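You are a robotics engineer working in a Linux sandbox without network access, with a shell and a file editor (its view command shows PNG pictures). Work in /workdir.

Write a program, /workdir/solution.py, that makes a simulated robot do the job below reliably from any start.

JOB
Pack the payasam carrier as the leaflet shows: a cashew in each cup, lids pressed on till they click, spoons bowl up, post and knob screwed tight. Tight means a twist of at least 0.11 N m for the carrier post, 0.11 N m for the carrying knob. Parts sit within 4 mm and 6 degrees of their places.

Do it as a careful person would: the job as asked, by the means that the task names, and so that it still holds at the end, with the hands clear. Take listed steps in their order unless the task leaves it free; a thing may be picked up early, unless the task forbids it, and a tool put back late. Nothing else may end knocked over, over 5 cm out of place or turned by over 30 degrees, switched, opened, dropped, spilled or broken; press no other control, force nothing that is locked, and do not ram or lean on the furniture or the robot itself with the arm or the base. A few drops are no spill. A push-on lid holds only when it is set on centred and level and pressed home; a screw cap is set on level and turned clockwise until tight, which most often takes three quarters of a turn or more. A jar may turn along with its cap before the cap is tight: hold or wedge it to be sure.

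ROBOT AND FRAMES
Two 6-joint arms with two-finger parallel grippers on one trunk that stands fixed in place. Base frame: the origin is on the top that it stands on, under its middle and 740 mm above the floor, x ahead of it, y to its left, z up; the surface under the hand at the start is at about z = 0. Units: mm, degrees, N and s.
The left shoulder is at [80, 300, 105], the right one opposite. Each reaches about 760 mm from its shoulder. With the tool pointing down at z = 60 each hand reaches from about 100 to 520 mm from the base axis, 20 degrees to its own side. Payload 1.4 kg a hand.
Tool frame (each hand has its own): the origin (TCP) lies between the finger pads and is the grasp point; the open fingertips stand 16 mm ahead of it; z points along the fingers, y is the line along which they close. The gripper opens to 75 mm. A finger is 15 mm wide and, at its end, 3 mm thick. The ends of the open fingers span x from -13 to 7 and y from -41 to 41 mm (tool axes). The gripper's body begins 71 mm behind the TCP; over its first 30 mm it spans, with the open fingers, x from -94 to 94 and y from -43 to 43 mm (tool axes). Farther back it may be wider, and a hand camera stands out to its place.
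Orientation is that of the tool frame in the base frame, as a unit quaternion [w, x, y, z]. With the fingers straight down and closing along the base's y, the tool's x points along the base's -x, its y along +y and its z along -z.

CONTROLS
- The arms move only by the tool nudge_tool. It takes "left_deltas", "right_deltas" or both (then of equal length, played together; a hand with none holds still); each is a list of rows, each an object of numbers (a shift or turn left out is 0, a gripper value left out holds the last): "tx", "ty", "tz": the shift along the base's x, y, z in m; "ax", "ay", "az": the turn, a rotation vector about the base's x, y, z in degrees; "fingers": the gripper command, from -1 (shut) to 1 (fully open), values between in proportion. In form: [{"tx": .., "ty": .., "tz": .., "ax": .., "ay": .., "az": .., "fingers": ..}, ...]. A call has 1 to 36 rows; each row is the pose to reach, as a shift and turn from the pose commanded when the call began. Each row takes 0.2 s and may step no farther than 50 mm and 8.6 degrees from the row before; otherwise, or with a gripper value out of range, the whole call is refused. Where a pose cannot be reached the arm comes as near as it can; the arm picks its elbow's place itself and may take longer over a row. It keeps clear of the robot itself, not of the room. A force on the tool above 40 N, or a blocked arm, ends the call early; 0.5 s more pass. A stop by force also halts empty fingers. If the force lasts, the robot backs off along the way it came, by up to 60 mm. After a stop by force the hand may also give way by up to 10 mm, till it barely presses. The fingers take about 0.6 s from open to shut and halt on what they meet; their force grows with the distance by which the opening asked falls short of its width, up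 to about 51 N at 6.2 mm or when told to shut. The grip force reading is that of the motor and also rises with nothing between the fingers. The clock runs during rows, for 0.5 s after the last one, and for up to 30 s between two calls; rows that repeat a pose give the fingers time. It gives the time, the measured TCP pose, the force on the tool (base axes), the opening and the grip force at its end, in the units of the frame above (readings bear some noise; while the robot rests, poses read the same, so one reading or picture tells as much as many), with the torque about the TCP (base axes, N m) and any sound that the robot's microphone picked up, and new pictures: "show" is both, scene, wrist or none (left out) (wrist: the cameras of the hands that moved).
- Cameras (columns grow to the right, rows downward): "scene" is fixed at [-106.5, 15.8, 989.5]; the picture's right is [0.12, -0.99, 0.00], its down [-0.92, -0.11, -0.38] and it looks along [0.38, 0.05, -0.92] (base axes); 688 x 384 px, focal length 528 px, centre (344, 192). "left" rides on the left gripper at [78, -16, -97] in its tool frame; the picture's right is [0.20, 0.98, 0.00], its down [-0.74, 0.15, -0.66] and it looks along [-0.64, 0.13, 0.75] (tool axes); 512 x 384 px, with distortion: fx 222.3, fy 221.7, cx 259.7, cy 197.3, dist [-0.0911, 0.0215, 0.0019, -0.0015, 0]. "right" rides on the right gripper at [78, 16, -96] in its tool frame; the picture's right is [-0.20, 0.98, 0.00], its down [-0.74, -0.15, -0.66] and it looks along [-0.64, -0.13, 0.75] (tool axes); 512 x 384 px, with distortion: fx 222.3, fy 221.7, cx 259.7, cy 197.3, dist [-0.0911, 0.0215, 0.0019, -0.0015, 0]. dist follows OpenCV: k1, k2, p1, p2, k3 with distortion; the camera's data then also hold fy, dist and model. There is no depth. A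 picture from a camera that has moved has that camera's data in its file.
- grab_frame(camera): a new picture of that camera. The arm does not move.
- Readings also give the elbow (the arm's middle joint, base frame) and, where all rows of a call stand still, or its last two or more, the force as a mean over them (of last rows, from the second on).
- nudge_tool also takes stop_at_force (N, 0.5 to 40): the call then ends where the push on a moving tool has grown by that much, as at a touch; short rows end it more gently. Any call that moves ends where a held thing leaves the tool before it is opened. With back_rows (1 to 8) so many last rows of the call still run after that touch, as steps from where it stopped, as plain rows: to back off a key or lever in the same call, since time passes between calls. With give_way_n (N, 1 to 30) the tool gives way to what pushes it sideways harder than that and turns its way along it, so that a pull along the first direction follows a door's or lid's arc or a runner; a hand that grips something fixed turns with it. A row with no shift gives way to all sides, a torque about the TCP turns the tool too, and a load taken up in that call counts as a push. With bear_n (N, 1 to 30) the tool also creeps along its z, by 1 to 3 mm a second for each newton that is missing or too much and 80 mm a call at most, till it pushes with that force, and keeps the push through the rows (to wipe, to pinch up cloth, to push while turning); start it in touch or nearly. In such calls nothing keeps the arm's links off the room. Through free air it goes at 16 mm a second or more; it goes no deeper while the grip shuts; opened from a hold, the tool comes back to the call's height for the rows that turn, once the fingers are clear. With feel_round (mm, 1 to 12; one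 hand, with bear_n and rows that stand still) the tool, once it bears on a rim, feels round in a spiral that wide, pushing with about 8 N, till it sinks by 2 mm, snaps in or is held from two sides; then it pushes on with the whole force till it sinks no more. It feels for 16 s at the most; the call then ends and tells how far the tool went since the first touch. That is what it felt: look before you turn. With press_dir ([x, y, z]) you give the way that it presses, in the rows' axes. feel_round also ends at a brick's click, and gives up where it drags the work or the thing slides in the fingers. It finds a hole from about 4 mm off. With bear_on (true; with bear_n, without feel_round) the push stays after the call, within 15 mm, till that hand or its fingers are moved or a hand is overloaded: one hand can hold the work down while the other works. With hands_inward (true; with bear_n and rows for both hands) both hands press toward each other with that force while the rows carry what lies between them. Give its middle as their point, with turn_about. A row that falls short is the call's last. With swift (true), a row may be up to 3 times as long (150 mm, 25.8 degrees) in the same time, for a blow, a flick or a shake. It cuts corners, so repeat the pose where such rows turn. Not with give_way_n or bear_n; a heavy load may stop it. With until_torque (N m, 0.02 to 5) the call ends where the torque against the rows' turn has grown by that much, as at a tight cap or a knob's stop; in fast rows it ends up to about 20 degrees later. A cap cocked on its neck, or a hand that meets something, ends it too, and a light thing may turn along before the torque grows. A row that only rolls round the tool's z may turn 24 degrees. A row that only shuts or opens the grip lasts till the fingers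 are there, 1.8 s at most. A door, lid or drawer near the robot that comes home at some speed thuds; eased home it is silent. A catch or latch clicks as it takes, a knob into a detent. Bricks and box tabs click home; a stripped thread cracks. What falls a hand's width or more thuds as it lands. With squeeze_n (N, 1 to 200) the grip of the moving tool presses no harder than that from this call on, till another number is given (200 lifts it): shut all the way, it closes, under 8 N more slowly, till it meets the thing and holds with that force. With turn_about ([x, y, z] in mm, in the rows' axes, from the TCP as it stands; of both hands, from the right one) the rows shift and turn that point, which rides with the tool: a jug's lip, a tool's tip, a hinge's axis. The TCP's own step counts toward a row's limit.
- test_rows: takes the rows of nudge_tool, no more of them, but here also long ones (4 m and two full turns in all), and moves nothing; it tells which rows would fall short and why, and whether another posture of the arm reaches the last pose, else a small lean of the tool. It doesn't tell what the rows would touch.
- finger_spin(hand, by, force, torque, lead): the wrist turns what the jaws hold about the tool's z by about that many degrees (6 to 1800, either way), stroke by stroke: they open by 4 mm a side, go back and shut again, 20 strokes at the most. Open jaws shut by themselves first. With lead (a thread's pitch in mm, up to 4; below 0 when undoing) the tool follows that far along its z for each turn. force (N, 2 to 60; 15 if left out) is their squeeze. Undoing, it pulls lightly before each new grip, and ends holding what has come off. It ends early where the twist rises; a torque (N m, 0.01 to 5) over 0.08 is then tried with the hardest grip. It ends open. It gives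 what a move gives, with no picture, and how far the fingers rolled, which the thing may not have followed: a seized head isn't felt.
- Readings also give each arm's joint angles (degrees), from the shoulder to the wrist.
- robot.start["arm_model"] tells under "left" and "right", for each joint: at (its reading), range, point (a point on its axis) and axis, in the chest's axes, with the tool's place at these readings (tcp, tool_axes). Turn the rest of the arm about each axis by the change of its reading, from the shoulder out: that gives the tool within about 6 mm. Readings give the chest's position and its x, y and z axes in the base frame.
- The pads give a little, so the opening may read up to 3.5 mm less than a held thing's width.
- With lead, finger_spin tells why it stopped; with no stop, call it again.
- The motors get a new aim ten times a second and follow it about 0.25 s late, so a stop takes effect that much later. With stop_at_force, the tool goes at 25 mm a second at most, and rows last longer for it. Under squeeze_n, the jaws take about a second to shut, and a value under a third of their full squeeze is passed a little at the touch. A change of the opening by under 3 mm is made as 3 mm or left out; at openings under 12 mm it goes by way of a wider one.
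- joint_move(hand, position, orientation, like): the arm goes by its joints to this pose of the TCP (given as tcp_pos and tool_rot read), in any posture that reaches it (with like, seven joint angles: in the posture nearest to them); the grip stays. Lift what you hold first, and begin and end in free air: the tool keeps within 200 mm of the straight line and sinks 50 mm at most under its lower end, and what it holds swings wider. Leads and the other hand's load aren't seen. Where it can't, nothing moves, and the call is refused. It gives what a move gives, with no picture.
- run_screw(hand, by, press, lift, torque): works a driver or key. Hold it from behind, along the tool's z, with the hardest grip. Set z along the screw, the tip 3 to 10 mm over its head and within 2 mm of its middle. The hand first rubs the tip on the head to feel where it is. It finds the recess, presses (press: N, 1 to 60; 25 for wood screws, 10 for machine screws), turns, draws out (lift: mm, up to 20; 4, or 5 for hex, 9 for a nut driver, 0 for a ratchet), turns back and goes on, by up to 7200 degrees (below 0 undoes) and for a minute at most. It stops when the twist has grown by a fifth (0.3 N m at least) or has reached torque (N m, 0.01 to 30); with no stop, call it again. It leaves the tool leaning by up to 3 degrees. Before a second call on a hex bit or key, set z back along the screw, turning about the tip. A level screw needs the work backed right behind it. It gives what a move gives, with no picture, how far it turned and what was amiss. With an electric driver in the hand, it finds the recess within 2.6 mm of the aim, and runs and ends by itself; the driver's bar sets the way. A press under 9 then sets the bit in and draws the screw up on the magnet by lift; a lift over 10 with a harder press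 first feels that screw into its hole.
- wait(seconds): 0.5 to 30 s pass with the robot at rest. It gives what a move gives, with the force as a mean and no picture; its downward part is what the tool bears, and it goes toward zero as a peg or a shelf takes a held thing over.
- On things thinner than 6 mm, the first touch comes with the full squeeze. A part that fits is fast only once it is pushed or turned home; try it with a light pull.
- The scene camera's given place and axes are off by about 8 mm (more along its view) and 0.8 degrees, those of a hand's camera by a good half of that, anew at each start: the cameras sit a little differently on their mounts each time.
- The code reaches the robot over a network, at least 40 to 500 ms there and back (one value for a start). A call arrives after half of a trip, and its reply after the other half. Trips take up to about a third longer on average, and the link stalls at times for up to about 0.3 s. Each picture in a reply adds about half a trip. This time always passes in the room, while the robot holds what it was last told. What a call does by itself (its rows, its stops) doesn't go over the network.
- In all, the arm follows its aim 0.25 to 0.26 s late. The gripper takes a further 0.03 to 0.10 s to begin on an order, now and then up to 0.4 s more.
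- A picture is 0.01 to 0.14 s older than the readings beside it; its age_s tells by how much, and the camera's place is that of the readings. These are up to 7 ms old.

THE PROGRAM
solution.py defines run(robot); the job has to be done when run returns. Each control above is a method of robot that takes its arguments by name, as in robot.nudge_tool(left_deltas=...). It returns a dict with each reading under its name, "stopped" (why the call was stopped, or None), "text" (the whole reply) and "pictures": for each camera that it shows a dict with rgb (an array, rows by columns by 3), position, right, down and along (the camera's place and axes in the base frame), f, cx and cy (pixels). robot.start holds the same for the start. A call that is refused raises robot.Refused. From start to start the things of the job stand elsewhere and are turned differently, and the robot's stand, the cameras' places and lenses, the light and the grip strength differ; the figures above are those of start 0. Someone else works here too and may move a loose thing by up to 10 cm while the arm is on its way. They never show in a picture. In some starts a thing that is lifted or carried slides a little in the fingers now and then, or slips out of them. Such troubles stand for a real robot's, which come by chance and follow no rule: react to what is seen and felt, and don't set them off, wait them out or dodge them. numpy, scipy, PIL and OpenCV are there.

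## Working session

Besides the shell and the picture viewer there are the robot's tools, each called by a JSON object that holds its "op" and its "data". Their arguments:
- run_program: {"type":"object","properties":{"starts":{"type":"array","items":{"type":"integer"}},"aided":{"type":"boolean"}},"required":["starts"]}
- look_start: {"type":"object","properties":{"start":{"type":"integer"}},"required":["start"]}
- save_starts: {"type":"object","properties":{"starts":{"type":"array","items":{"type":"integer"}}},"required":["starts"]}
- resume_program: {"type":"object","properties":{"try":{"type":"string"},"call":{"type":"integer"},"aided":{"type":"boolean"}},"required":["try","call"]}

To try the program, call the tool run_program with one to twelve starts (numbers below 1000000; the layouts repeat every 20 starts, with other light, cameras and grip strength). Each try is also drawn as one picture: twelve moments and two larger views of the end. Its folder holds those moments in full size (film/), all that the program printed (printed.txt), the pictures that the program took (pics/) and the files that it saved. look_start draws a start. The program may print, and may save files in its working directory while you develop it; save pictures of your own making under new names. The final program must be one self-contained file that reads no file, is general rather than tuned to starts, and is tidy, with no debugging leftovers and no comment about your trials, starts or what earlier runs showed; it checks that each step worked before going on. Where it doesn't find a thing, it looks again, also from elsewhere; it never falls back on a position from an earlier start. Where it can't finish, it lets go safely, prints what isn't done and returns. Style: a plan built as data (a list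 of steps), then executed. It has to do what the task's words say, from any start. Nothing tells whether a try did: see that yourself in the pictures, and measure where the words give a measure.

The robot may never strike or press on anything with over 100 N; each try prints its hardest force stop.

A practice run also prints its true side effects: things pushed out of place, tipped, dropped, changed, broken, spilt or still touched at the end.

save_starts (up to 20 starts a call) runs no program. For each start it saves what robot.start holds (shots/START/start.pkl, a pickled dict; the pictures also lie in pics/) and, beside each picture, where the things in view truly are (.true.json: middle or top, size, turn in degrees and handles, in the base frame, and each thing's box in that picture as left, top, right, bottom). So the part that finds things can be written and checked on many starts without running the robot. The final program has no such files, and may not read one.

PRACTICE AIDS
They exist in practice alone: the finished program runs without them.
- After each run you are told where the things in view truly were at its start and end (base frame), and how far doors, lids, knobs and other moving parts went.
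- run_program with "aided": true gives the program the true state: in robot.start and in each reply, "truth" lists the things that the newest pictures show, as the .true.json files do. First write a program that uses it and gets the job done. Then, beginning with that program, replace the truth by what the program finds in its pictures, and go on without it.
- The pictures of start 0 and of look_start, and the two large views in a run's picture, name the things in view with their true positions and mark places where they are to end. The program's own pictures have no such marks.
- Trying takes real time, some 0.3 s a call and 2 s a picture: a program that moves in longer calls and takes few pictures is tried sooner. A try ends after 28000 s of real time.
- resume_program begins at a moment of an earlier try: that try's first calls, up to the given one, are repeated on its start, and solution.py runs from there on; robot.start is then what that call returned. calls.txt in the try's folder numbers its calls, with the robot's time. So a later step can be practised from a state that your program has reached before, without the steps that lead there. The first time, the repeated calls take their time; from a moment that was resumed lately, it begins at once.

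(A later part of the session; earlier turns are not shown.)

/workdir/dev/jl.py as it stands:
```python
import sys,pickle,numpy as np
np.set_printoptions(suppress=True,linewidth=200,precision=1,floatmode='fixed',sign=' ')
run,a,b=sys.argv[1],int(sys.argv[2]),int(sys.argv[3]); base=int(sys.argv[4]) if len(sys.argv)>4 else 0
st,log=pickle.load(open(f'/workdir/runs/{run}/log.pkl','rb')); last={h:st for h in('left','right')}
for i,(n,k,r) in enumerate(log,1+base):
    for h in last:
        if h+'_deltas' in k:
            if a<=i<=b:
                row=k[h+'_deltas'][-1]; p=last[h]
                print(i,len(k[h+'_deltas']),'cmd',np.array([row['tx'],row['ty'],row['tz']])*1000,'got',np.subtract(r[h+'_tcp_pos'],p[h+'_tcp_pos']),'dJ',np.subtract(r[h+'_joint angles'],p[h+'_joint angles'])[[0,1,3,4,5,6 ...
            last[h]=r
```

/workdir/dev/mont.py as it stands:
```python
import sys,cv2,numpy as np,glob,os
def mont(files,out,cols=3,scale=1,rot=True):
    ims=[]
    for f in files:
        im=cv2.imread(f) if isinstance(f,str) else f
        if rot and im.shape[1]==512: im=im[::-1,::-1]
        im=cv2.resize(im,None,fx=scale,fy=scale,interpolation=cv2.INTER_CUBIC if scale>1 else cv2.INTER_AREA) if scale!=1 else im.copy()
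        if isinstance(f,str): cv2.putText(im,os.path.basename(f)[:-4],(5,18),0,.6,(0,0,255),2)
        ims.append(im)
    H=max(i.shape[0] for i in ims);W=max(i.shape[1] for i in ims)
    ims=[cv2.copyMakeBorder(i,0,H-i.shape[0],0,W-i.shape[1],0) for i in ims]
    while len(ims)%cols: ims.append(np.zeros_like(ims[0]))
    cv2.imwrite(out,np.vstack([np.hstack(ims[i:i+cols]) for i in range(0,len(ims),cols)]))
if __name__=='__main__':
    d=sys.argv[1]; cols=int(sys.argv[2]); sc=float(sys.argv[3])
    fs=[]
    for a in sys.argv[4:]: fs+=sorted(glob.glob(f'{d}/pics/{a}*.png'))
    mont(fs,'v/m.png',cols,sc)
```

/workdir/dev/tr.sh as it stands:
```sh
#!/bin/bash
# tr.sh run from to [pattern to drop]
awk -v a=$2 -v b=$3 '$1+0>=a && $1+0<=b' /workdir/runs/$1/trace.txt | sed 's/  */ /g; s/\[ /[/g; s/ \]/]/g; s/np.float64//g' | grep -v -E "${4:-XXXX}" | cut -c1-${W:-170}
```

```bash
cd /workdir && W=150 dev/tr.sh 027_start9 715 770 'XXX' | cut -c1-150 | head -60
```

```text
716 settle 1 [8.5 3.2 1.7] -> [1. 0.1 -0.7] [-0. -0.1 -0.1]
717 look r [-0.1 -0.3 -0.4] carrier:0.38/0.3 washer:0.24/0.5 ERR[-4. -0. -4.] 31/0
718 look l [0. 0. 0.] carrier:0.42/0.5 plate:0.30/0.9 washer:0.18/0.2 ERR[-4. -0. -4.] 31/0
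719 settle 1 [0.9 -0.2 -0.1] -> [-0. -0.4 0.1] [-0. 0.2 -0.3]
720 first [0.4 -1.9 13.2] 0.2 [2.1 -0.8 4.4]
721 look r [-0. -0. 0.2] carrier:0.37/0.3 washer:0.20/0.5 ERR[-3. 0. -4.] 36/0
722 look l [-0. -0. 0.] carrier:0.40/0.5 ERR[-3. 0. -4.] 36/0
722 seen [0.3 -1.9 13.4] 0.2
724 look r [0.2 -0.1 0.4] carrier:0.40/0.3 washer:0.26/0.5 ERR[-5. -0. -10.] 65/1
725 look l [0. -0.1 0.1] carrier:0.41/0.5 washer:0.08/0.7 ERR[-6. -0. -10.] 65/1
725 second [0. -0.6 5.4] 0.6 [2.7 0.9 9.2]
727 look r [0. -0. 0.1] carrier:0.38/0.3 washer:0.26/0.4 ERR[-6. -0. -10.] 65/1
728 look l [-0. -0. -0.] carrier:0.41/0.5 washer:0.12/0.7 ERR[-6. -0. -10.] 65/1
728 second [-0. -0.6 5.3] 0.6 [3.5 1. 12.1]
729 settle 0 [0. -0.6 1.6] -> [0. -0.6 1.6] [-0.1 -0.2 0.1]
730 look r [-0.1 -0.2 -0.3] carrier:0.38/0.3 washer:0.31/0.4>[-3. -0.5 -10.3 -0.7 8. 0.3] ERR[-3. -1. 1.] 64/8
731 look l [0. 0. -0.] carrier:0.43/0.5 plate:0.30/0.9 ERR[-3. -1. 1.] 64/8
739 settle 8 [1.2 -1.1 13.1] -> [1.2 0.6 -0.1] [-0.2 -0.8 -0.3]
740 first [0. -0. 16.7] 0.8 [-0.3 -0.6 3.4]
741 look r [0.6 -0.4 0.1] carrier:0.39/0.2 washer:0.24/0.4 ERR[-3. -0. 1.] 55/1
742 look l [-0. -0. -0.] carrier:0.43/0.5 ERR[-3. -0. 1.] 55/1
742 seen [-0.3 -0.7 16.8] 1.0
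744 look r [0. 0.2 0.8] carrier:0.42/0.2 washer:0.20/0.4 ERR[-3. -1. -0.] 55/1
745 look l [-0. 0. -0.] carrier:0.43/0.5 ERR[-3. -1. -0.] 55/1
745 second [-0.5 -1. 16.] 1.3 [-0.6 1.8 16.3]
747 look r [-0. -0.3 0.2] carrier:0.39/0.2 washer:0.21/0.4 ERR[-3. -1. -0.] 55/2
748 look l [-0. -0. 0.] carrier:0.43/0.5 ERR[-3. -1. -0.] 55/2
748 second [-0.5 -0.7 16.1] 1.7 [-0.7 -1. 17.1]
749 settle 0 [-0.9 -1.4 0.8] -> [-0.9 -1.4 0.8] [-0.6 0.6 -0.2]
750 look r [0.1 -0.6 -0.6] carrier:0.41/0.2 washer:0.26/0.5 ERR[-4. -0. 1.] 46/1
751 look l [0. -0. -0.] carrier:0.41/0.5 ERR[-4. -0. 1.] 46/1
758 settle 7 [-0.8 -1.9 1.2] -> [-0.4 -0.5 -0.1] [-0.2 0.2 -0.1]
759 first [1.3 -0.6 16.5] 0.3 [2.4 1.6 7.]
760 look r [0.3 -0.8 0.2] carrier:0.41/0.2 washer:0.13/0.4 ERR[-4. -0. -1.] 54/0
761 look l [-0. -0. 0.] carrier:0.42/0.5 ERR[-4. -0. -1.] 54/0
761 seen [0.6 -1. 16.7] 0.4
763 look r [0.2 0.3 0.9] carrier:0.37/0.2 washer:0.23/0.5 ERR[-4. -1. -1.] 54/2
764 look l [-0. -0. 0.] carrier:0.42/0.5 ERR[-4. -1. -1.] 54/2
764 second [0.1 -1. 16.] 1.5 [-0.5 0.5 15.5]
766 look r [0.1 0. 0.2] carrier:0.35/0.2 washer:0.21/0.4 ERR[-4. -1. -1.] 54/2
767 look l [-0. -0. 0.] carrier:0.43/0.5 ERR[-4. -1. -1.] 54/2
767 second [0. -0.8 16.1] 1.9 [-2.8 -1.4 17.2]
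768 settle 0 [0.2 1.3 -1.4] -> [0.2 1.3 -1.4] [-0.1 0.3 0.3]
769 look r [-0.7 0. 0.3] carrier:0.41/0.2 washer:0.19/0.4 ERR[-4. -1. -0.] 55/0
770 look l [-0. 0. -0.1] carrier:0.42/0.5 ERR[-4. -1. -0.] 55/0
```

```bash
cd /workdir && W=150 dev/tr.sh 027_start9 655 716 'XXX' | cut -c1-150 | head -60
```

```text
655 look r [0.1 -0.1 0.2] carrier:0.39/0.3 plate:0.49/0.7>[0. 0. 0. -0.1 -1.2 0.1] ERR[0. 1. -2.] 1/1
656 look l [0.1 -0. 0.1] carrier:0.45/0.5 plate:0.43/0.7 lid:0.28/0.7 ERR[0. 1. -2.] 1/0
656 seen [0.1 -0.2 23.3] 0.4
658 look r [0.1 -0.1 0.1] carrier:0.40/0.3 plate:0.59/0.6 ERR[1. 1. -2.] 1/1
659 look l [0.1 -0. 0.1] carrier:0.45/0.5 plate:0.34/0.7 ERR[1. 1. -2.] 1/0
659 second [-0. -0.9 -0.8] 0.5 [1.3 1.3 6.3]
663 look r [-0.1 -0.1 0.1] carrier:0.39/0.3 plate:0.49/0.8>[-0.1 -0.4 -0.6 -0.3 -0.7 -0.]
663 placed [-0.1 -0.8 -0.8] 0.8 0.49
663 TRUE plate [0. -1.] 74.0 tilt 0 yaw -17
663 CKPT after 13 True
663 STEP 14 washer on the post
663 ROUTE washer [343. -498. 4.] [309. -178. 79.] 1.7 right 10.0 300.0 280.0 direct
666 look r [1.5 0.3 0.4] stand:0.18/0.9 stand:0.15/1.0 washer:0.42/1.0
667 settle 0 [-1.2 0.3 0.1] -> [-1.2 0.3 0.1] [0.1 0.4 0.1]
668 look r [0.3 0.2 -0.2] stand:0.27/0.7 stand:0.19/1.0 washer:0.41/1.0
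670 settle 1 [-0.1 -0.1 2.9] -> [-0.2 -0.4 -0.3] [-0.1 0.1 0.]
671 look r [0.2 0.5 0.5] stand:0.28/1.0
671 settle 0 [0. 0.1 0.2] -> [0. 0.1 0.2] [0.1 -0. -0.1]
675 look r [0.1 -0.2 -0.2] stand:0.26/0.7 stand:0.21/1.0 washer:0.47/0.5>[-0.1 -0.2 -0.2 0. 2.8 0.] ERR[-3. -1. -1.] 0/3
675 width 20.2
677 look r [-0. -0.1 0.2] carrier:0.35/0.3 washer:0.47/0.5 ERR[1. 0. -1.] 4/1
678 helper [100] 130
679 look r [0.1 -0.2 0.] carrier:0.37/0.3 washer:0.48/0.5>[-0.6 0. 0.9 0.1 0.5 -0.1] ERR[2. 1. -2.] 3/1
680 look l [-0.5 -0. -1.] carrier:0.45/0.5 plate:0.28/0.9 washer:0.17/0.3 ERR[2. 1. -2.] 3/1
682 settle 1 [1.2 -0.3 4.8] -> [-0.7 -0. 0.1] [0.1 -0.2 0.]
683 look r [0.1 -0.1 0.] carrier:0.36/0.3 washer:0.43/0.5>[-0.6 -0. 0.9 0.3 -0.8 -0.3] ERR[2. -0. -4.] 5/1
684 look l [0.4 -0.2 0.6] carrier:0.42/0.5 plate:0.29/0.9 washer:0.28/0.4 ERR[2. -0. -3.] 5/1
684 settle 0 [0.2 -0.1 0.4] -> [0.2 -0.1 0.4] [-0.2 -1.1 -0.]
685 first [-0.4 0.4 15.9] 0.6 [-1.4 0.2 3.8]
686 look r [0. 0.2 0.4] carrier:0.37/0.3 washer:0.49/0.5>[-0.9 -0.1 0.6 0.2 -7.3 0.] ERR[3. -0. -4.] 12/8
687 look l [0.1 0. 0.2] carrier:0.42/0.5 washer:0.23/0.3 ERR[3. 1. -4.] 12/8
687 seen [-0.1 -0.6 16.] 7.8
689 look r [-0. -0.3 0.7] carrier:0.39/0.3 washer:0.40/0.5>[2.3 0. -7.3 -0.4 2.4 0.3] ERR[-1. 0. -1.] 46/1
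690 look l [0.1 0. 0.1] carrier:0.42/0.5 washer:0.10/0.3 ERR[-1. 0. -1.] 46/1
690 second [-0.8 2.6 15.7] 1.5 [-4.2 -0.1 5.6]
692 look r [0.1 -0.1 0.4] carrier:0.42/0.3 washer:0.32/0.4>[-0.6 0. -9.4 -0.4 -1.3 0.] ERR[-0. 0. -1.] 45/2
693 look l [0.1 0. 0.] carrier:0.42/0.5 washer:0.07/0.3 ERR[-0. 0. -1.] 45/2
693 second [-0.7 2. 15.] 1.6 [2. 0.3 10.9]
695 settle 1 [-0.9 -0.2 1.8] -> [0.6 0.5 0.7] [0. -0.1 0.1]
696 look r [0.1 -0.2 -0.4] carrier:0.39/0.3 washer:0.31/0.5>[0.9 0.1 -1.3 -0.4 3. -0.] ERR[-0. 0. 0.] 43/3
697 look l [0.1 0. -0.] carrier:0.42/0.5 washer:0.04/0.3 ERR[-0. 0. 0.] 43/3
705 settle 8 [-0.3 0.3 2.5] -> [-1.2 -0.4 0.5] [0. 0.2 0.2]
706 first [1.3 -2.6 15.1] 1.1 [-2.3 -0.1 3.5]
707 look r [-0.2 0. 0.5] carrier:0.38/0.3 washer:0.21/0.5 ERR[-3. -0. -4.] 21/1
708 look l [-0.1 0.1 -0.1] carrier:0.43/0.5 washer:0.24/0.2 ERR[-3. -0. -4.] 21/1
708 seen [1.3 -2.4 15.7] 1.1
710 look r [0.1 -0.2 0.6] carrier:0.36/0.3 washer:0.26/0.5 ERR[-4. -1. -4.] 29/2
711 look l [0. -0. 0.2] carrier:0.41/0.5 washer:0.08/0.3 ERR[-4. -1. -4.] 29/2
711 second [0.9 -2.5 14.1] 1.9 [1. 0.5 16.5]
713 look r [0.1 -0.2 0.2] carrier:0.38/0.3 washer:0.20/0.5 ERR[-4. -1. -4.] 29/2
714 look l [0. -0. 0.1] carrier:0.41/0.5 ERR[-4. -1. -4.] 29/2
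714 second [0.9 -2.6 14.1] 2.3 [-0.7 0.6 18.]
716 settle 1 [8.5 3.2 1.7] -> [1. 0.1 -0.7] [-0. -0.1 -0.1]
```

```bash
cd /workdir && cat dev/ov.py; python3 dev/ov.py 027_start9 3 0.7 668 675 679 680 683 684 686 687 690
```

```text
import sys; sys.path.insert(0,'/workdir/dev')
from mont import *
# usage: ov.py run cols scale [crop x0 y0 x1 y1 as 'c=..'] calls...
run,cols,sc=sys.argv[1],int(sys.argv[2]),float(sys.argv[3]); crop=None; ims=[]
for a in sys.argv[4:]:
    if a.startswith('c='): crop=list(map(int,a[2:].split(','))); continue
    if a.startswith('r='): run=a[2:]; continue
    lo,hi=(a.split('-')*2)[:2]
    for f in sorted(glob.glob(f'/workdir/runs/{run}/o_*.jpg')):
        n=int(f[-8:-4])
        if int(lo)<=n<=int(hi):
            im=cv2.imread(f)
            if crop: im=im[crop[1]:crop[3],crop[0]:crop[2]].copy(); cv2.putText(im,str(n),(3,14),0,.5,(0,0,255),1)
            ims.append(im)
mont(ims,'/workdir/v/m.png',cols,sc,False)
```

View /workdir/v/m.png

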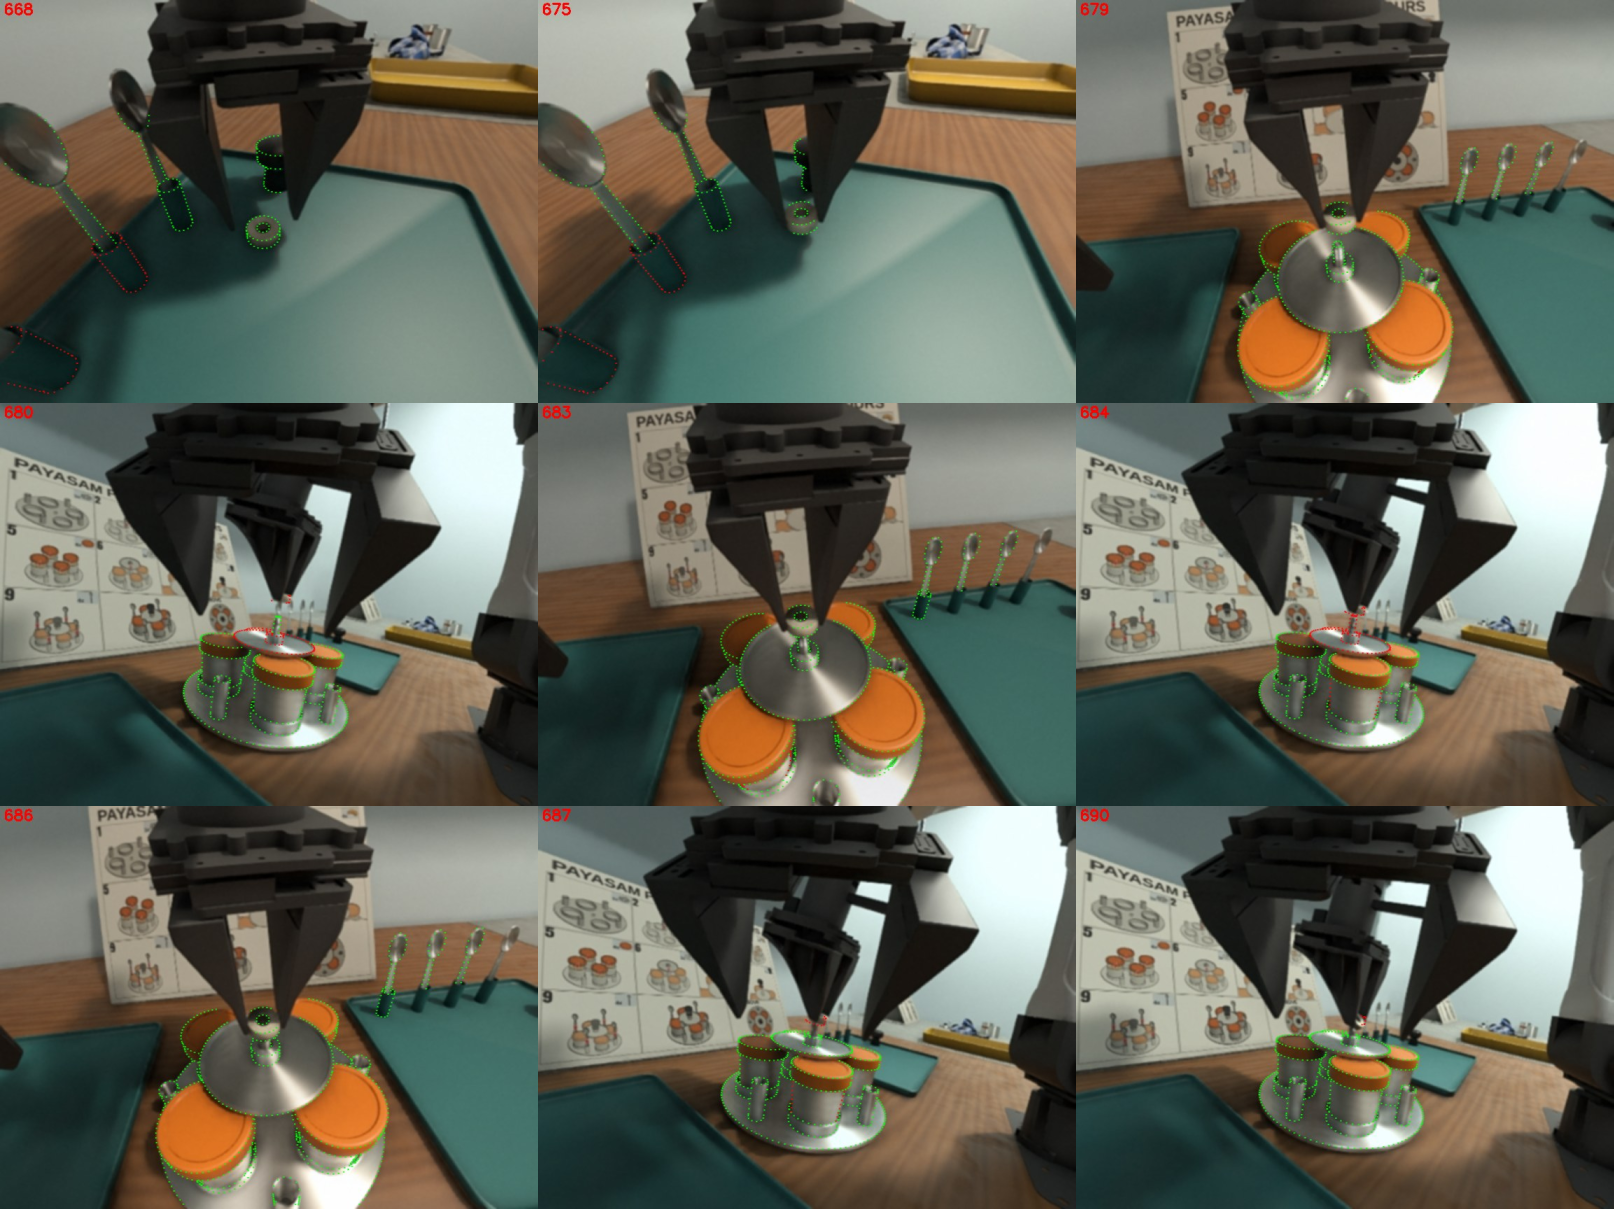

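```bash
cd /workdir && cat src/b_see.py
```

```text
# -------------------------------------------------------------- estimation

class Belief:
    """The joint covariance of everything that is estimated; each node keeps its own mean."""

    def __init__(self):
        self.cov, self.nodes = np.zeros((0, 0)), []

    def enrol(self, node, cov):
        node.slot = slice(len(self.cov), len(self.cov) + len(cov))
        self.cov = np.pad(self.cov, (0, len(cov)))
        self.nodes.append(node)
        self.loosen(node, cov)

    def loosen(self, node, cov):
        self.cov[node.slot, node.slot] += cov

    def reset(self, node, cov):
        self.cov[node.slot] = self.cov[:, node.slot] = 0
        self.loosen(node, cov)

    def update(self, rows, weight, pull):
        """Takes in evidence, in information form, on these combinations of the state."""
        cross = self.cov @ rows.T
        gain = cross @ inv(np.eye(len(rows)) + weight @ rows @ cross)
        self.cov -= gain @ weight @ cross.T
        self.cov = (self.cov + self.cov.T) / 2
        change = gain @ pull
        for node in self.nodes:
            node.correct(change[node.slot])


class Body:
    """A rigid thing that rests in the room or rides on a parent (the carrier or a hand)."""

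    def __init__(self, belief, kind, local, cov, parent=None):
        self.belief, self.kind, self.local, self.parent = belief, kind, local, parent
        self.misses = 0
        belief.enrol(self, cov)

    def base(self):
        return self.parent.pose() if self.parent else np.eye(4)

    def pose(self):
        return self.base() @ self.local

    def place(self):
        return self.pose()[:3, 3]

    def middle(self):
        return apply(self.pose(), self.kind.shape.middle)

    def correct(self, twist):
        self.local = twisted(self.local, twist)

    def sway(self, point):
        """How its own twist, given in the parent's axes, moves it about a point of the room."""
        return lever(point - self.place()) @ np.kron(np.eye(2), self.base()[:3, :3])

    def motion(self, point):
        rows = self.parent.motion(point) if self.parent else np.zeros((6, len(self.belief.cov)))
        rows[:, self.slot] += self.sway(point)
        return rows

    def attach(self, parent, pose, cov):
        self.parent, self.misses = parent, 0
        self.local = inv(self.base()) @ pose
        self.belief.reset(self, cov)


class Shot:
    """One picture of a hand camera, prepared for fitting outlines."""

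    def __init__(self, picture, camera):
        self.lens = picture['f'], picture['fy'], picture['cx'], picture['cy'], picture['dist']
        self.camera = camera
        rgb = picture['rgb'].astype(np.float32) + 8
        self.image = cv2.GaussianBlur(20 * np.sqrt(rgb), (0, 0), 0.6)
        gx, gy = (cv2.Sobel(self.image, -1, *order) / 8 for order in ((1, 0), (0, 1)))
        xx, xy, yy = (gx * gx).sum(2), (gx * gy).sum(2), (gy * gy).sum(2)
        c, s = (v[:, None, None].astype(np.float32) for v in arc(0, 157.5, 8))
        slope = np.sqrt(np.maximum(xx * c * c + 2 * xy * c * s + yy * s * s, 0))
        slope = np.minimum(slope / 18, 1)
        self.ridges = {0: slope - np.roll(slope, 4, 0)}
        red, green, blue = np.log(cv2.GaussianBlur(rgb, (0, 0), 0.8)).transpose(2, 0, 1)
        bright = np.maximum(red, green)
        self.tint = np.dstack([red - green, green - blue, bright - np.median(bright[:280])])
        self.arm, self.fits, self.unexplained = None, {}, None
        self.free = np.pad(np.ones(np.subtract(red.shape, 8), np.uint8), 4)

    def shows(self, body):
        fit = self.fits.get(body)
        return bool(fit and fit.support > body.kind.clear and fit.share > 0.2)

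    def ridge(self, blur):
        """For eight directions, how clearly an edge runs across each pixel."""
        if blur not in self.ridges:
            self.ridges[blur] = np.array([cv2.GaussianBlur(m, (0, 0), blur) for m in self.ridges[0]])
        return self.ridges[blur]

    def project(self, points):
        fx, fy, cx, cy, (k1, k2, p1, p2, _) = self.lens
        local = (points - self.camera[:3, 3]) @ self.camera[:3, :3]
        x, y = (local[..., i] / np.maximum(local[..., 2], 1) for i in (0, 1))
        r2 = np.minimum(x * x + y * y, 4)
        scale = 1 + k1 * r2 + k2 * r2 * r2
        return np.stack([fx * (x * scale + 2 * p1 * x * y + p2 * (r2 + 2 * x * x)) + cx,
                         fy * (y * scale + 2 * p2 * x * y + p1 * (r2 + 2 * y * y)) + cy], -1)

    def index(self, pixels):
        rows, columns = self.free.shape
        return (np.clip(pixels[..., 1] + 0.5, 0, rows - 1).astype(int),
                np.clip(pixels[..., 0] + 0.5, 0, columns - 1).astype(int))

    def blot(self, mask, points, margin):
        """Clears the mask where the convex hull of these points shows."""
        hull = cv2.convexHull(np.clip(self.project(points), -2000, 2000).astype(np.int32))
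        cv2.fillPoly(mask, [hull], 0)
        cv2.polylines(mask, [hull], True, 0, 2 * margin + 1)

    def across(self, points, tangents):
        """The pixels of outline points, the picture's normals there, and their direction bins."""
        pixels = self.project(points)
        normals = unit(self.project(points + 0.1 * tangents) - pixels)[:, ::-1] * [-1, 1]
        return pixels, normals, np.round(bearing(normals) / 22.5).astype(int) % 8

    def flow(self, points, about):
        """How the points' pixels move under a twist."""
        moves = np.concatenate([np.tile(np.eye(3), (len(points), 1, 1)),
                                np.cross(np.eye(3), (points - about)[:, None]) * RAD], 1)
        pixels = self.project(points)[:, None]
        return (self.project(points[:, None] + 0.05 * moves) - pixels).transpose(0, 2, 1) / 0.05

    def edges(self, pixels, normals, reach=5):
        """Offsets along the normals, and the strength of the edge that peaks at each."""
        offsets = np.arange(-reach - 1, reach + 1.1, 0.5)
        line = pixels[:, None] + offsets[:, None] * normals[:, None]
        beside = normals[:, None, ::-1] * [-1, 1]
        strip = sum(cv2.remap(self.image, (line + k * beside).astype(np.float32), None, cv2.INTER_CUBIC,
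                              borderMode=cv2.BORDER_REPLICATE) for k in (-1, 0, 1)) / 3
        slope = norm(strip[:, 2:] - strip[:, :-2], axis=2)
        a, b, c = slope[:, :-2], slope[:, 1:-1], slope[:, 2:]
        shift = np.clip(0.25 * (a - c) / np.minimum(a - 2 * b + c, -1e-6), -0.5, 0.5)
        return offsets[2:-2] + shift, np.where((b > a) & (b >= c) & (b > 4), b, 0)

    def align(self, pixels, bins, flow, cov, seed):
        """The twist within this covariance that lays an outline best on the picture's edges."""
        values, vectors = np.linalg.eigh(cov)
        root = vectors * np.sqrt(np.maximum(values, 1e-9))
        pick = slice(None, None, len(pixels) // 150 + 1)
        pixels, bins, flow = pixels[pick], bins[pick], flow[pick] @ root
        doubt = np.sqrt(np.square(flow).sum((1, 2)).mean())
        if doubt < 0.8:
            return np.zeros(6)
        random = np.random.default_rng(seed)
        tries = random.normal(size=(int(np.clip(500 * doubt, 600, 5000)), 6)) * 1.4
        for blur in (3, 2, 2, 2, 1, 1, 1) if doubt > 6 else (2, 1, 1, 1) if doubt > 3 else (1, 1):
            moved = pixels + (tries @ flow.reshape(-1, 6).T).reshape(len(tries), -1, 2)
            score = self.ridge(blur)[(bins, *self.index(moved))].mean(1) - 0.002 * np.square(tries).sum(1)
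            best = tries[np.argsort(-score)[:20]]
            scatter = random.normal(size=(400, 20)) @ (best - best.mean(0)) / 4.5
            tries = np.vstack([best, best[random.integers(10, size=400)] + 0.7 * scatter])
        return root @ best[0]


@dataclass
class Match:
    """An outline fitted to a picture: the twist found, what it tells, and how well it fits."""
    twist: np.ndarray
    weight: np.ndarray
    pull: np.ndarray
    support: float
    share: float
    length: int


def outline(shot, shape, pose, screens=(), pitch=2.5):
    """The outline of a shape that a shot can show, and what share of the whole that is."""
    eye = shot.camera[:3, 3]
    near = apply(inv(pose), eye)
    points, tangents, normals = shape.outline(near, pitch * norm(near - shape.middle) / shot.lens[0])
    keep = ~shape.hides(points + 0.3 * normals, near)
    whole = keep.sum()
    points, tangents, normals = apply(pose, points), tangents @ pose[:3, :3].T, normals @ pose[:3, :3].T
    keep &= shot.free[shot.index(shot.project(points))] > 0
    for screen, where in screens:
        into = inv(where)
        keep[keep] = ~screen.hides(apply(into, points[keep] + 0.4 * normals[keep]), apply(into, eye))
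    return points[keep], tangents[keep], keep.sum() / max(whole, 1)


def match(shot, shape, pose, cov, screens=(), seed=0):
    """Fits a shape, whose twist about its middle has this covariance; None if it is out of sight."""
    about, twist = apply(pose, shape.middle), np.zeros(6)
    for coarse in (True, False):
        points, tangents, share = outline(shot, shape, twisted(pose, twist, about), screens)
        if len(points) < 12:
            return None
        pixels, normals, bins = shot.across(points, tangents)
        flow = shot.flow(points, about + twist[:3])
        if coarse:
            twist = shot.align(pixels, bins, flow, cov, seed)
    start, rows, each = twist, np.einsum('ki,kij->kj', normals, flow), np.arange(len(points))
    offsets, strength = shot.edges(pixels, normals)
    for scale in (1.5, 1.2, 1.0, 0.9, 0.9):
        gaps = offsets - (rows @ (twist - start))[:, None]
        best = (np.sqrt(strength) * np.exp(-0.5 * (gaps / scale) ** 2)).argmax(1)
        gap, clear = gaps[each, best], np.minimum(strength[each, best] / 15, 1)
        trust = clear / (1 + (gap / (0.55 * scale)) ** 2) ** 1.5 / 0.5 ** 2
        weight, pull = rows.T @ (rows * trust[:, None]), rows.T @ (trust * (gap + rows @ twist))
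        twist = cov @ solve(np.eye(6) + weight @ cov, pull)
    found = shot.index(pixels + flow @ (twist - start))
    support = np.mean(np.maximum(shot.ridge(0)[(bins, *found)], 0) * (abs(gap) < 1))
    floor = inv(np.eye(6) + weight @ spread(0.15, 0.15, 0.25, 0.2, 0.2, 0.2))
    return Match(twist, floor @ weight, floor @ pull, support, share, len(points))
```

```bash
cd /workdir && for s in 0 2; do echo == $s; a=$(grep 'STEP 14' runs/027_start$s/trace.txt | cut -d' ' -f1); b=$(grep 'STEP 15' runs/027_start$s/trace.txt | cut -d' ' -f1); W=140 dev/tr.sh 027_start$s $a $((a+45)) 'settle' | awk -v b=$b '$1<=b' | sed 's/carrier:[^ ]*//; s/stand:[^ ]*//g'; done
```

```text
== 0
723 look r [0.3 -0.7 0.5]  plate:0.55/0.9
723 placed [0.6 0. -0.3] 0.6 0.55
723 TRUE plate [0. 0.] 74.0 tilt 0 yaw -42
723 CKPT after 13 True
723 STEP 14 washer on the post
723 ROUTE washer [367. -261. 4.] [314. 71. 79.] 3.6 right 20.0 50.0 0.0 direct
726 look r [1.5 1.4 1.3]  washer:0.46/1.0
729 look r [1.3 0.4 0.7]  washer:0.36/1.0
739 look r [0.3 -0. 0.1] knob:0.23/0.9   washer:0.29/1.0
749 TROUBLE the fingers closed to 0.7 mm on the washer
754 ROUTE washer [367. -261. 4.] [314. 71. 79.] 4.2 right 20.0 50.0 0.0 direct
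756 look r [0.6 -0.4 1.3]    washer:0.52/0.9>[5.6 -2. -0. -0. 0. 0.]
761 look r [0.7 0. 0.5]   washer:0.47/0.7
763 look r [-0.1 -0.4 -0.5]  
768 look r [0.6 0.5 0.4]  washer:0.37/0.5>[0.4 0.1 1. -0.1 2. 0.1]  ERR[1. 1. -3.] 0/2
768 width 20.5
== 2
752 look r [0.3 -0.3 1.5]  plate:0.51/0.9
752 placed [0.2 -0.3 -0.7] 0.2 0.51
752 TRUE plate [-1. 0.] 74.0 tilt 0 yaw -30
752 CKPT after 13 True
752 STEP 14 washer on the post
752 ROUTE washer [364. -255. 4.] [333. 75. 79.] 2.4 right 25.0 0.0 0.0 direct
755 look r [1.7 0.8 0.8] washer:0.52/1.0
758 look r [1.2 0.3 0.6] washer:0.39/1.0
761 look r [0.9 0. 0.6]
765 look r [-0.4 2.6 0.3] spoon:0.15/0.5 washer:0.53/0.5>[-0.6 0.3 0.5 -0. 2.2 0.1] ERR[-3. 1. -3.] 1/2
765 width 20.0
767 look r [-0.2 -0.1 0.9]  washer:0.48/0.5 ERR[1. -0. -1.] 4/1
768 helper [102] 120
769 look r [0.1 -0.3 -0.1]  washer:0.48/0.5 ERR[1. 0. -2.] 4/1
770 look l [0.3 -0.7 0.]  washer:0.20/0.3 ERR[1. 0. -2.] 4/1
773 look r [0.3 -0.4 0.1]  washer:0.46/0.5 ERR[1. 1. -1.] 3/0
774 look l [0.1 0. -0.1]  washer:0.21/0.4 ERR[1. 1. -1.] 3/0
783 first [0.4 -0.1 13.9] 0.1 [0.4 0.5 2.]
784 look r [-0.1 -0.1 -0.4]  washer:0.45/0.6 ERR[2. 1. -2.] 3/0
785 look l [0.1 0.1 -0.2]  washer:0.30/0.3>[0.6 0.1 -0.8 0. 0.3 -0.1] ERR[1. 0. -2.] 3/0
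785 seen [-0.1 -0.1 13.7] 0.4
787 look r [-0.1 -0.1 -0.1]  washer:0.51/0.3>[0.2 -0. -0.6 -0.1 2.6 0.3] ERR[0. 0. -2.] 0/2
788 look l [0. 0. -0.1]  washer:0.23/0.3 ERR[0. 0. -2.] 0/2
788 second [0.2 -0.4 0.5] 2.4 [3. 5.7 2.8]
792 look r [-0.4 -0.3 0.2]  washer:0.36/0.8>[0.3 -0.1 0.3 1.6 2.5 0.1]
792 placed [0.4 -0.4 0.4] 3.0 0.36
792 TRUE washer [0. 0.] 84.0 tilt 0 yaw 23
792 CKPT after 14 True
792 STEP 15 knob screwed on the post
792 ROUTE knob [348. -309. 5.] [333. 75. 94.] 0.4 right 20.0 0.0 0.0 direct
```

```bash
cd /workdir && python3 dev/ov.py 027_start9 3 3.0 c=300,250,460,380 668 675 679 683 686 689 r=027_start2 758 765 769
```

```text
(no output)
```

View /workdir/v/m.png

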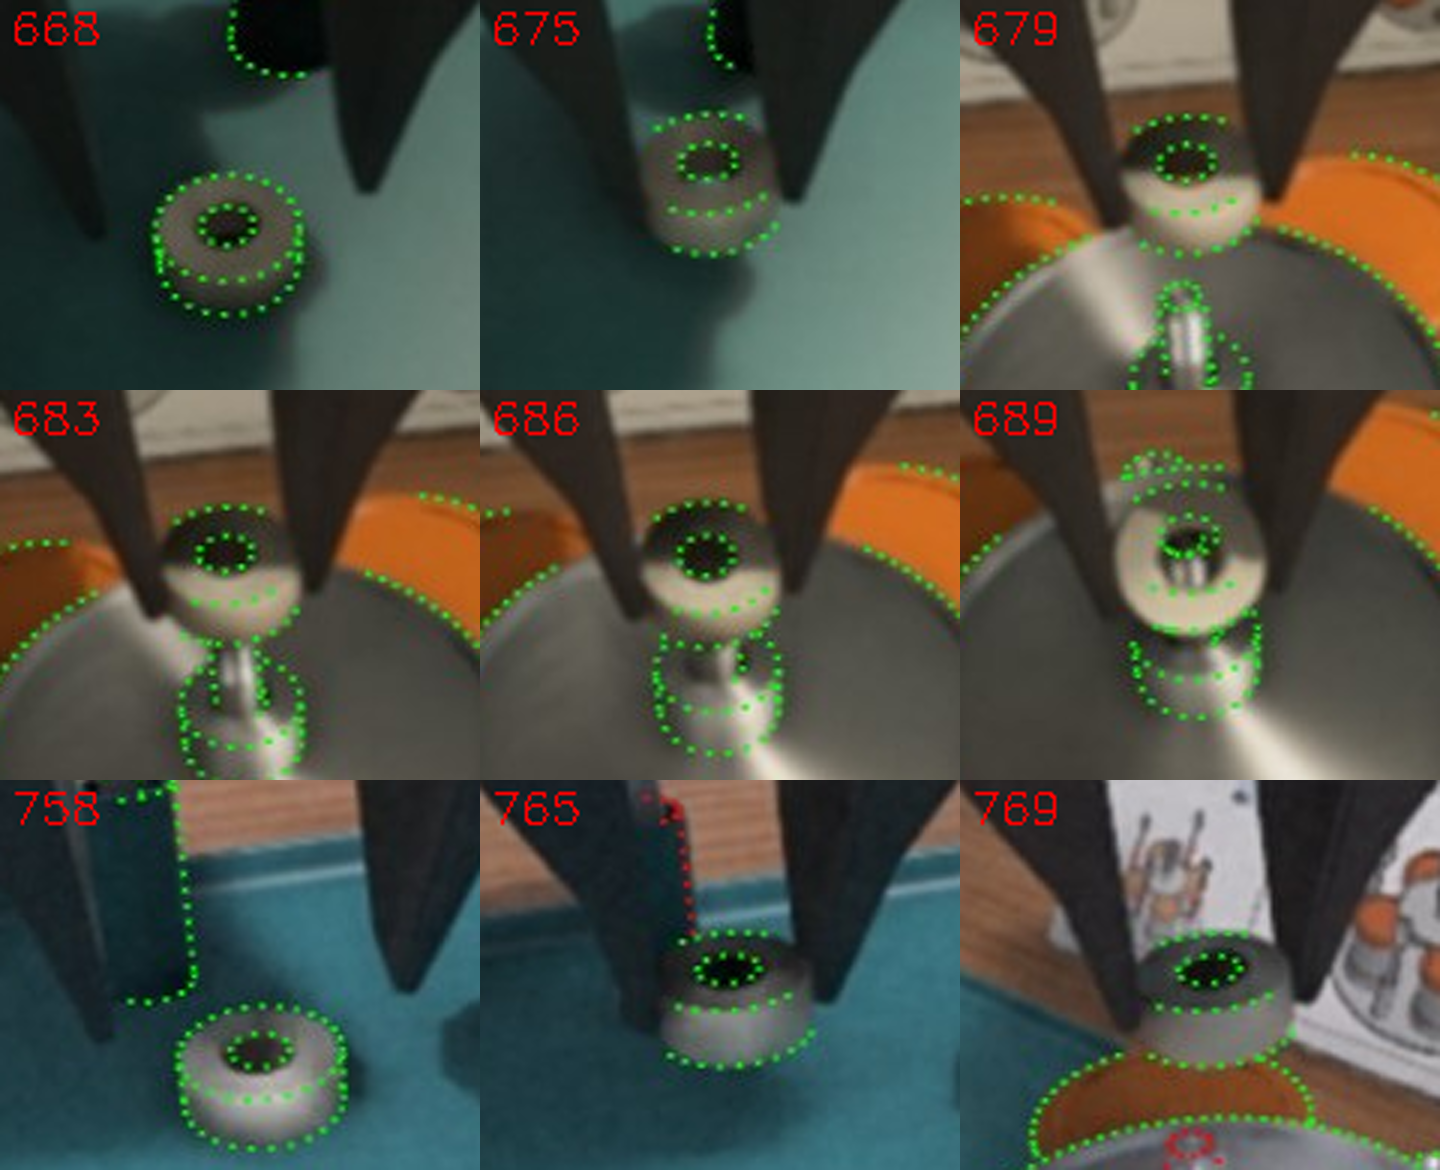

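```bash
cd /workdir && python3 dev/ov.py 027_start9 4 3.0 c=340,230,460,340 680 684 687 690 r=027_start2 c=320,230,440,340 770 774 785 788
```

```text
(no output)
```

View /workdir/v/m.png

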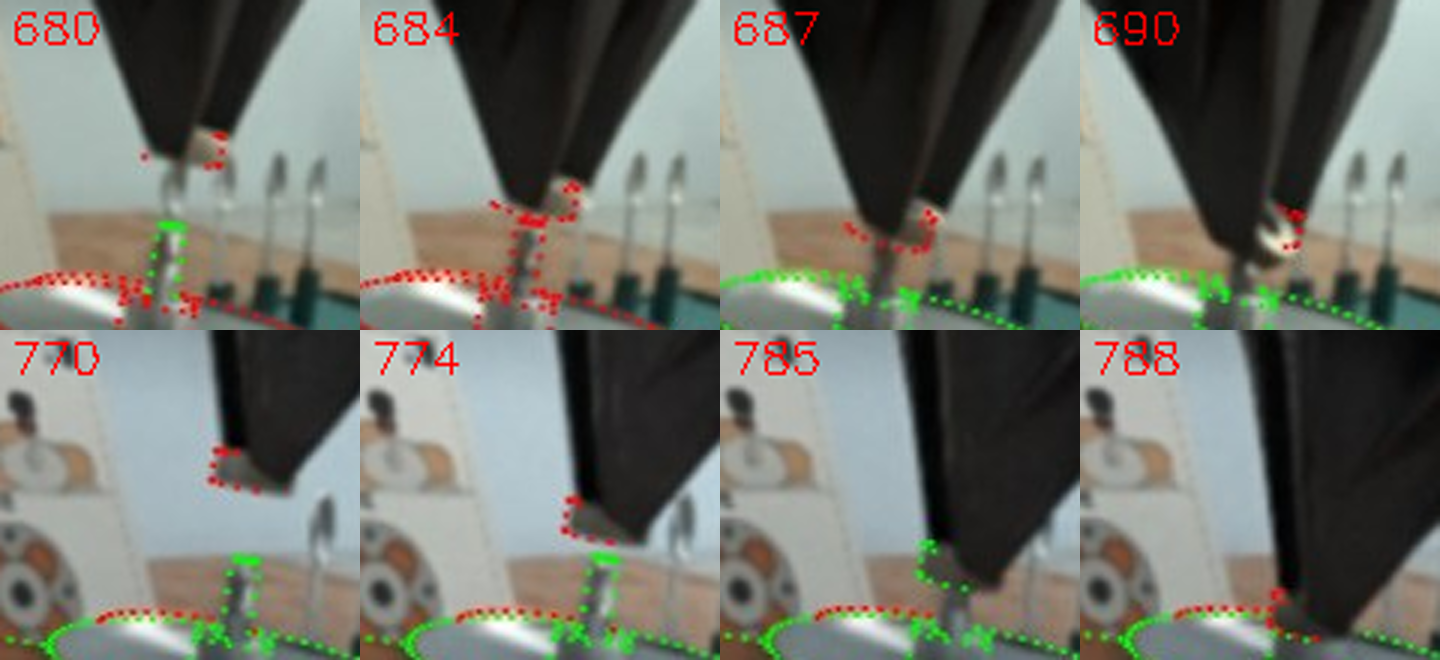

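```bash
cd /workdir && W=200 dev/tr.sh 027_start9 812 841 'so far.*\[\]$'; python3 dev/jl.py 027_start9 812 838 | cut -c1-170; python3 dev/ov.py 027_start9 3 0.65 818 829 840
```

```text
812 look l [-0. 0. 0.] carrier:0.44/0.5 plate:0.18/0.8 ERR[10. 1. -10.] 8/4
812 second [2.5 -11.8 10.2] 4.1 [-1. 1.3 5.5]
812 TROUBLE the washer does not go in
818 look r [0.4 -0.4 0.4] washer:0.38/0.4 ERR[1. -8. -10.] 13/2
819 look r [0. -0. -0.1] washer:0.37/0.4 ERR[1. -8. -11.] 13/2
828 settle 8 [4.9 -3.7 14.5] -> [6. -5.8 8.3] [-2. -0.9 0.1]
829 look r [2.7 -0.1 1.9] stand:0.22/1.0 stand:0.18/1.0 washer:0.30/0.4 ERR[0. -9. -16.] 8/3
836 TROUBLE the right arm was stopped: stopped in row 2 (right hand): the force on the tool passed its limit at 40 N (the readings are from after the stop); the commanded pose is now the measured one
840 look r [1.2 0.4 0.8] stand:0.26/1.0 washer:0.40/0.4 ERR[2. -9. -10.] 14/3
841 look r [-0. 0.1 -0.1] stand:0.26/1.0 washer:0.42/0.4 ERR[2. -8. -10.] 14/3
813 1 cmd [ 0.0  0.0  0.0] got [-2.1  0.4 -5.8] dJ [ 0.3  0.3  0.7 -0.4  0.2  0.2] F [-0.8  0.7  1.2]
814 3 cmd [-0.3  0.5 36.0] got [  1.0   0.2  28.7] dJ [-0.2 -1.1 -5.3  5.9 -0.3 -0.1] F [-1.2  1.1 -2.6]
815 1 cmd [ 0.0  0.0  0.0] got [-0.1  0.4 -0.1] dJ [ 0.1  0.0  0.1  0.0 -0.1  0.0] F [-1.6  0.4  7.1]
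816 20 cmd [-45.3 434.8  33.6] got [-42.0 436.7  41.5] dJ [-90.0 -16.5  -2.7  52.2   1.1  -7.8] F [ 2.8 -0.8  2.0]
817 22 cmd [  39.1 -322.3  -18.7] got [  25.7 -322.6  -35.3] dJ [-60.3  22.3 -10.3  -5.2   3.6   7.4] F [ 0.9 -0.4  3.2]
820 6 cmd [ -2.3  -1.9 -42.4] got [  5.6  -8.1 -30.3] dJ [  0.0   4.8   5.9 -14.2   1.4  -1.0] F [-0.6  1.0  7.3]
821 2 cmd [ 0.8  2.6 -8.3] got [ 2.2 -1.0 -0.7] dJ [ 0.1  0.4  0.4 -1.7  0.3  0.0] F [-2.6  3.5 11.5]
822 2 cmd [-3.6  2.2 -7.2] got [ 0.3 -0.7 -0.7] dJ [ 0.2  0.3  0.0 -0.4  0.7  0.0] F [-7.9  5.9 14.5]
823 2 cmd [-3.6  3.2 -6.5] got [ 0.0  0.1 -0.5] dJ [ 0.1  0.1  0.0 -0.1  0.2  0.0] F [-6.4  6.2 16.5]
824 2 cmd [-2.7  4.4 -6.0] got [-0.2 -0.2 -0.3] dJ [ 0.0  0.1 -0.1  0.2 -0.1  0.0] F [-7.9  5.1 17.3]
825 2 cmd [-2.9  4.0 -5.7] got [-0.4  0.5 -2.0] dJ [ 0.0  0.4  0.0  0.0  0.0 -0.2] F [-7.8  7.7 18.4]
826 2 cmd [-2.0  4.2 -3.7] got [ 0.0  0.0 -1.0] dJ [ 0.0  0.2 -0.1  0.2 -0.1 -0.1] F [-8.4  6.6 19.7]
827 2 cmd [-2.5  3.9 -3.9] got [-0.3  0.1 -0.8] dJ [-0.1  0.2  0.0  0.0 -0.1 -0.1] F [-7.5  8.4 20.8]
828 2 cmd [-2.5  3.7 -3.8] got [ 0.0 -0.1 -0.3] dJ [-0.1  0.0  0.0 -0.1 -0.2 -0.3] F [-8.1  7.0 22.0]
830 2 cmd [-5.8  3.3 -6.4] got [ 0.0 -0.2 -0.4] dJ [ 0.0  0.0  0.0 -0.1 -0.1  0.1] F [-7.5  7.1 26.1]
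831 2 cmd [-5.2  3.6 -5.1] got [-0.1  0.0 -0.5] dJ [ 0.0  0.1  0.1 -0.1 -0.1  0.0] F [-9.8  7.2 27.8]
832 2 cmd [-5.2  3.4 -4.9] got [-0.1  0.0 -0.4] dJ [-0.1  0.0  0.2 -0.3  0.0  0.0] F [-11.4  10.2  31.0]
833 2 cmd [-5.1  3.4 -4.5] got [-0.3  0.0 -0.4] dJ [-0.1  0.0  0.1 -0.2 -0.1  0.1] F [-10.5  10.7  30.9]
834 2 cmd [-4.9  3.1 -4.0] got [-0.9  0.0 -0.8] dJ [ 0.0  0.0  0.2 -0.1  0.0  0.1] F [-10.7  10.7  32.3]
835 2 cmd [-4.3  2.8 -3.3] got [ 0.1  0.0 -0.2] dJ [ 0.0  0.2 -0.4  0.6  0.0  0.2] F [-12.8   9.0  33.1]
836 2 cmd [-4.4  2.8 -3.8] got [ 4.4 -5.8  9.1] dJ [ 0.2 -0.5 -0.3 -1.5  1.6 -0.4] F [-0.4  1.3  3.2]
837 1 cmd [ 0.0  0.0  0.0] got [-1.5  0.1 -0.6] dJ [-0.2 -0.1  0.2  0.1  0.1 -0.1] F [-0.4  0.3  0.9]
838 1 cmd [ 0.0  0.0  0.0] got [ 0.3  0.3  0.0] dJ [ 0.0  0.0  0.0  0.1 -0.2  0.1] F [-0.3  1.6  2.8]
```

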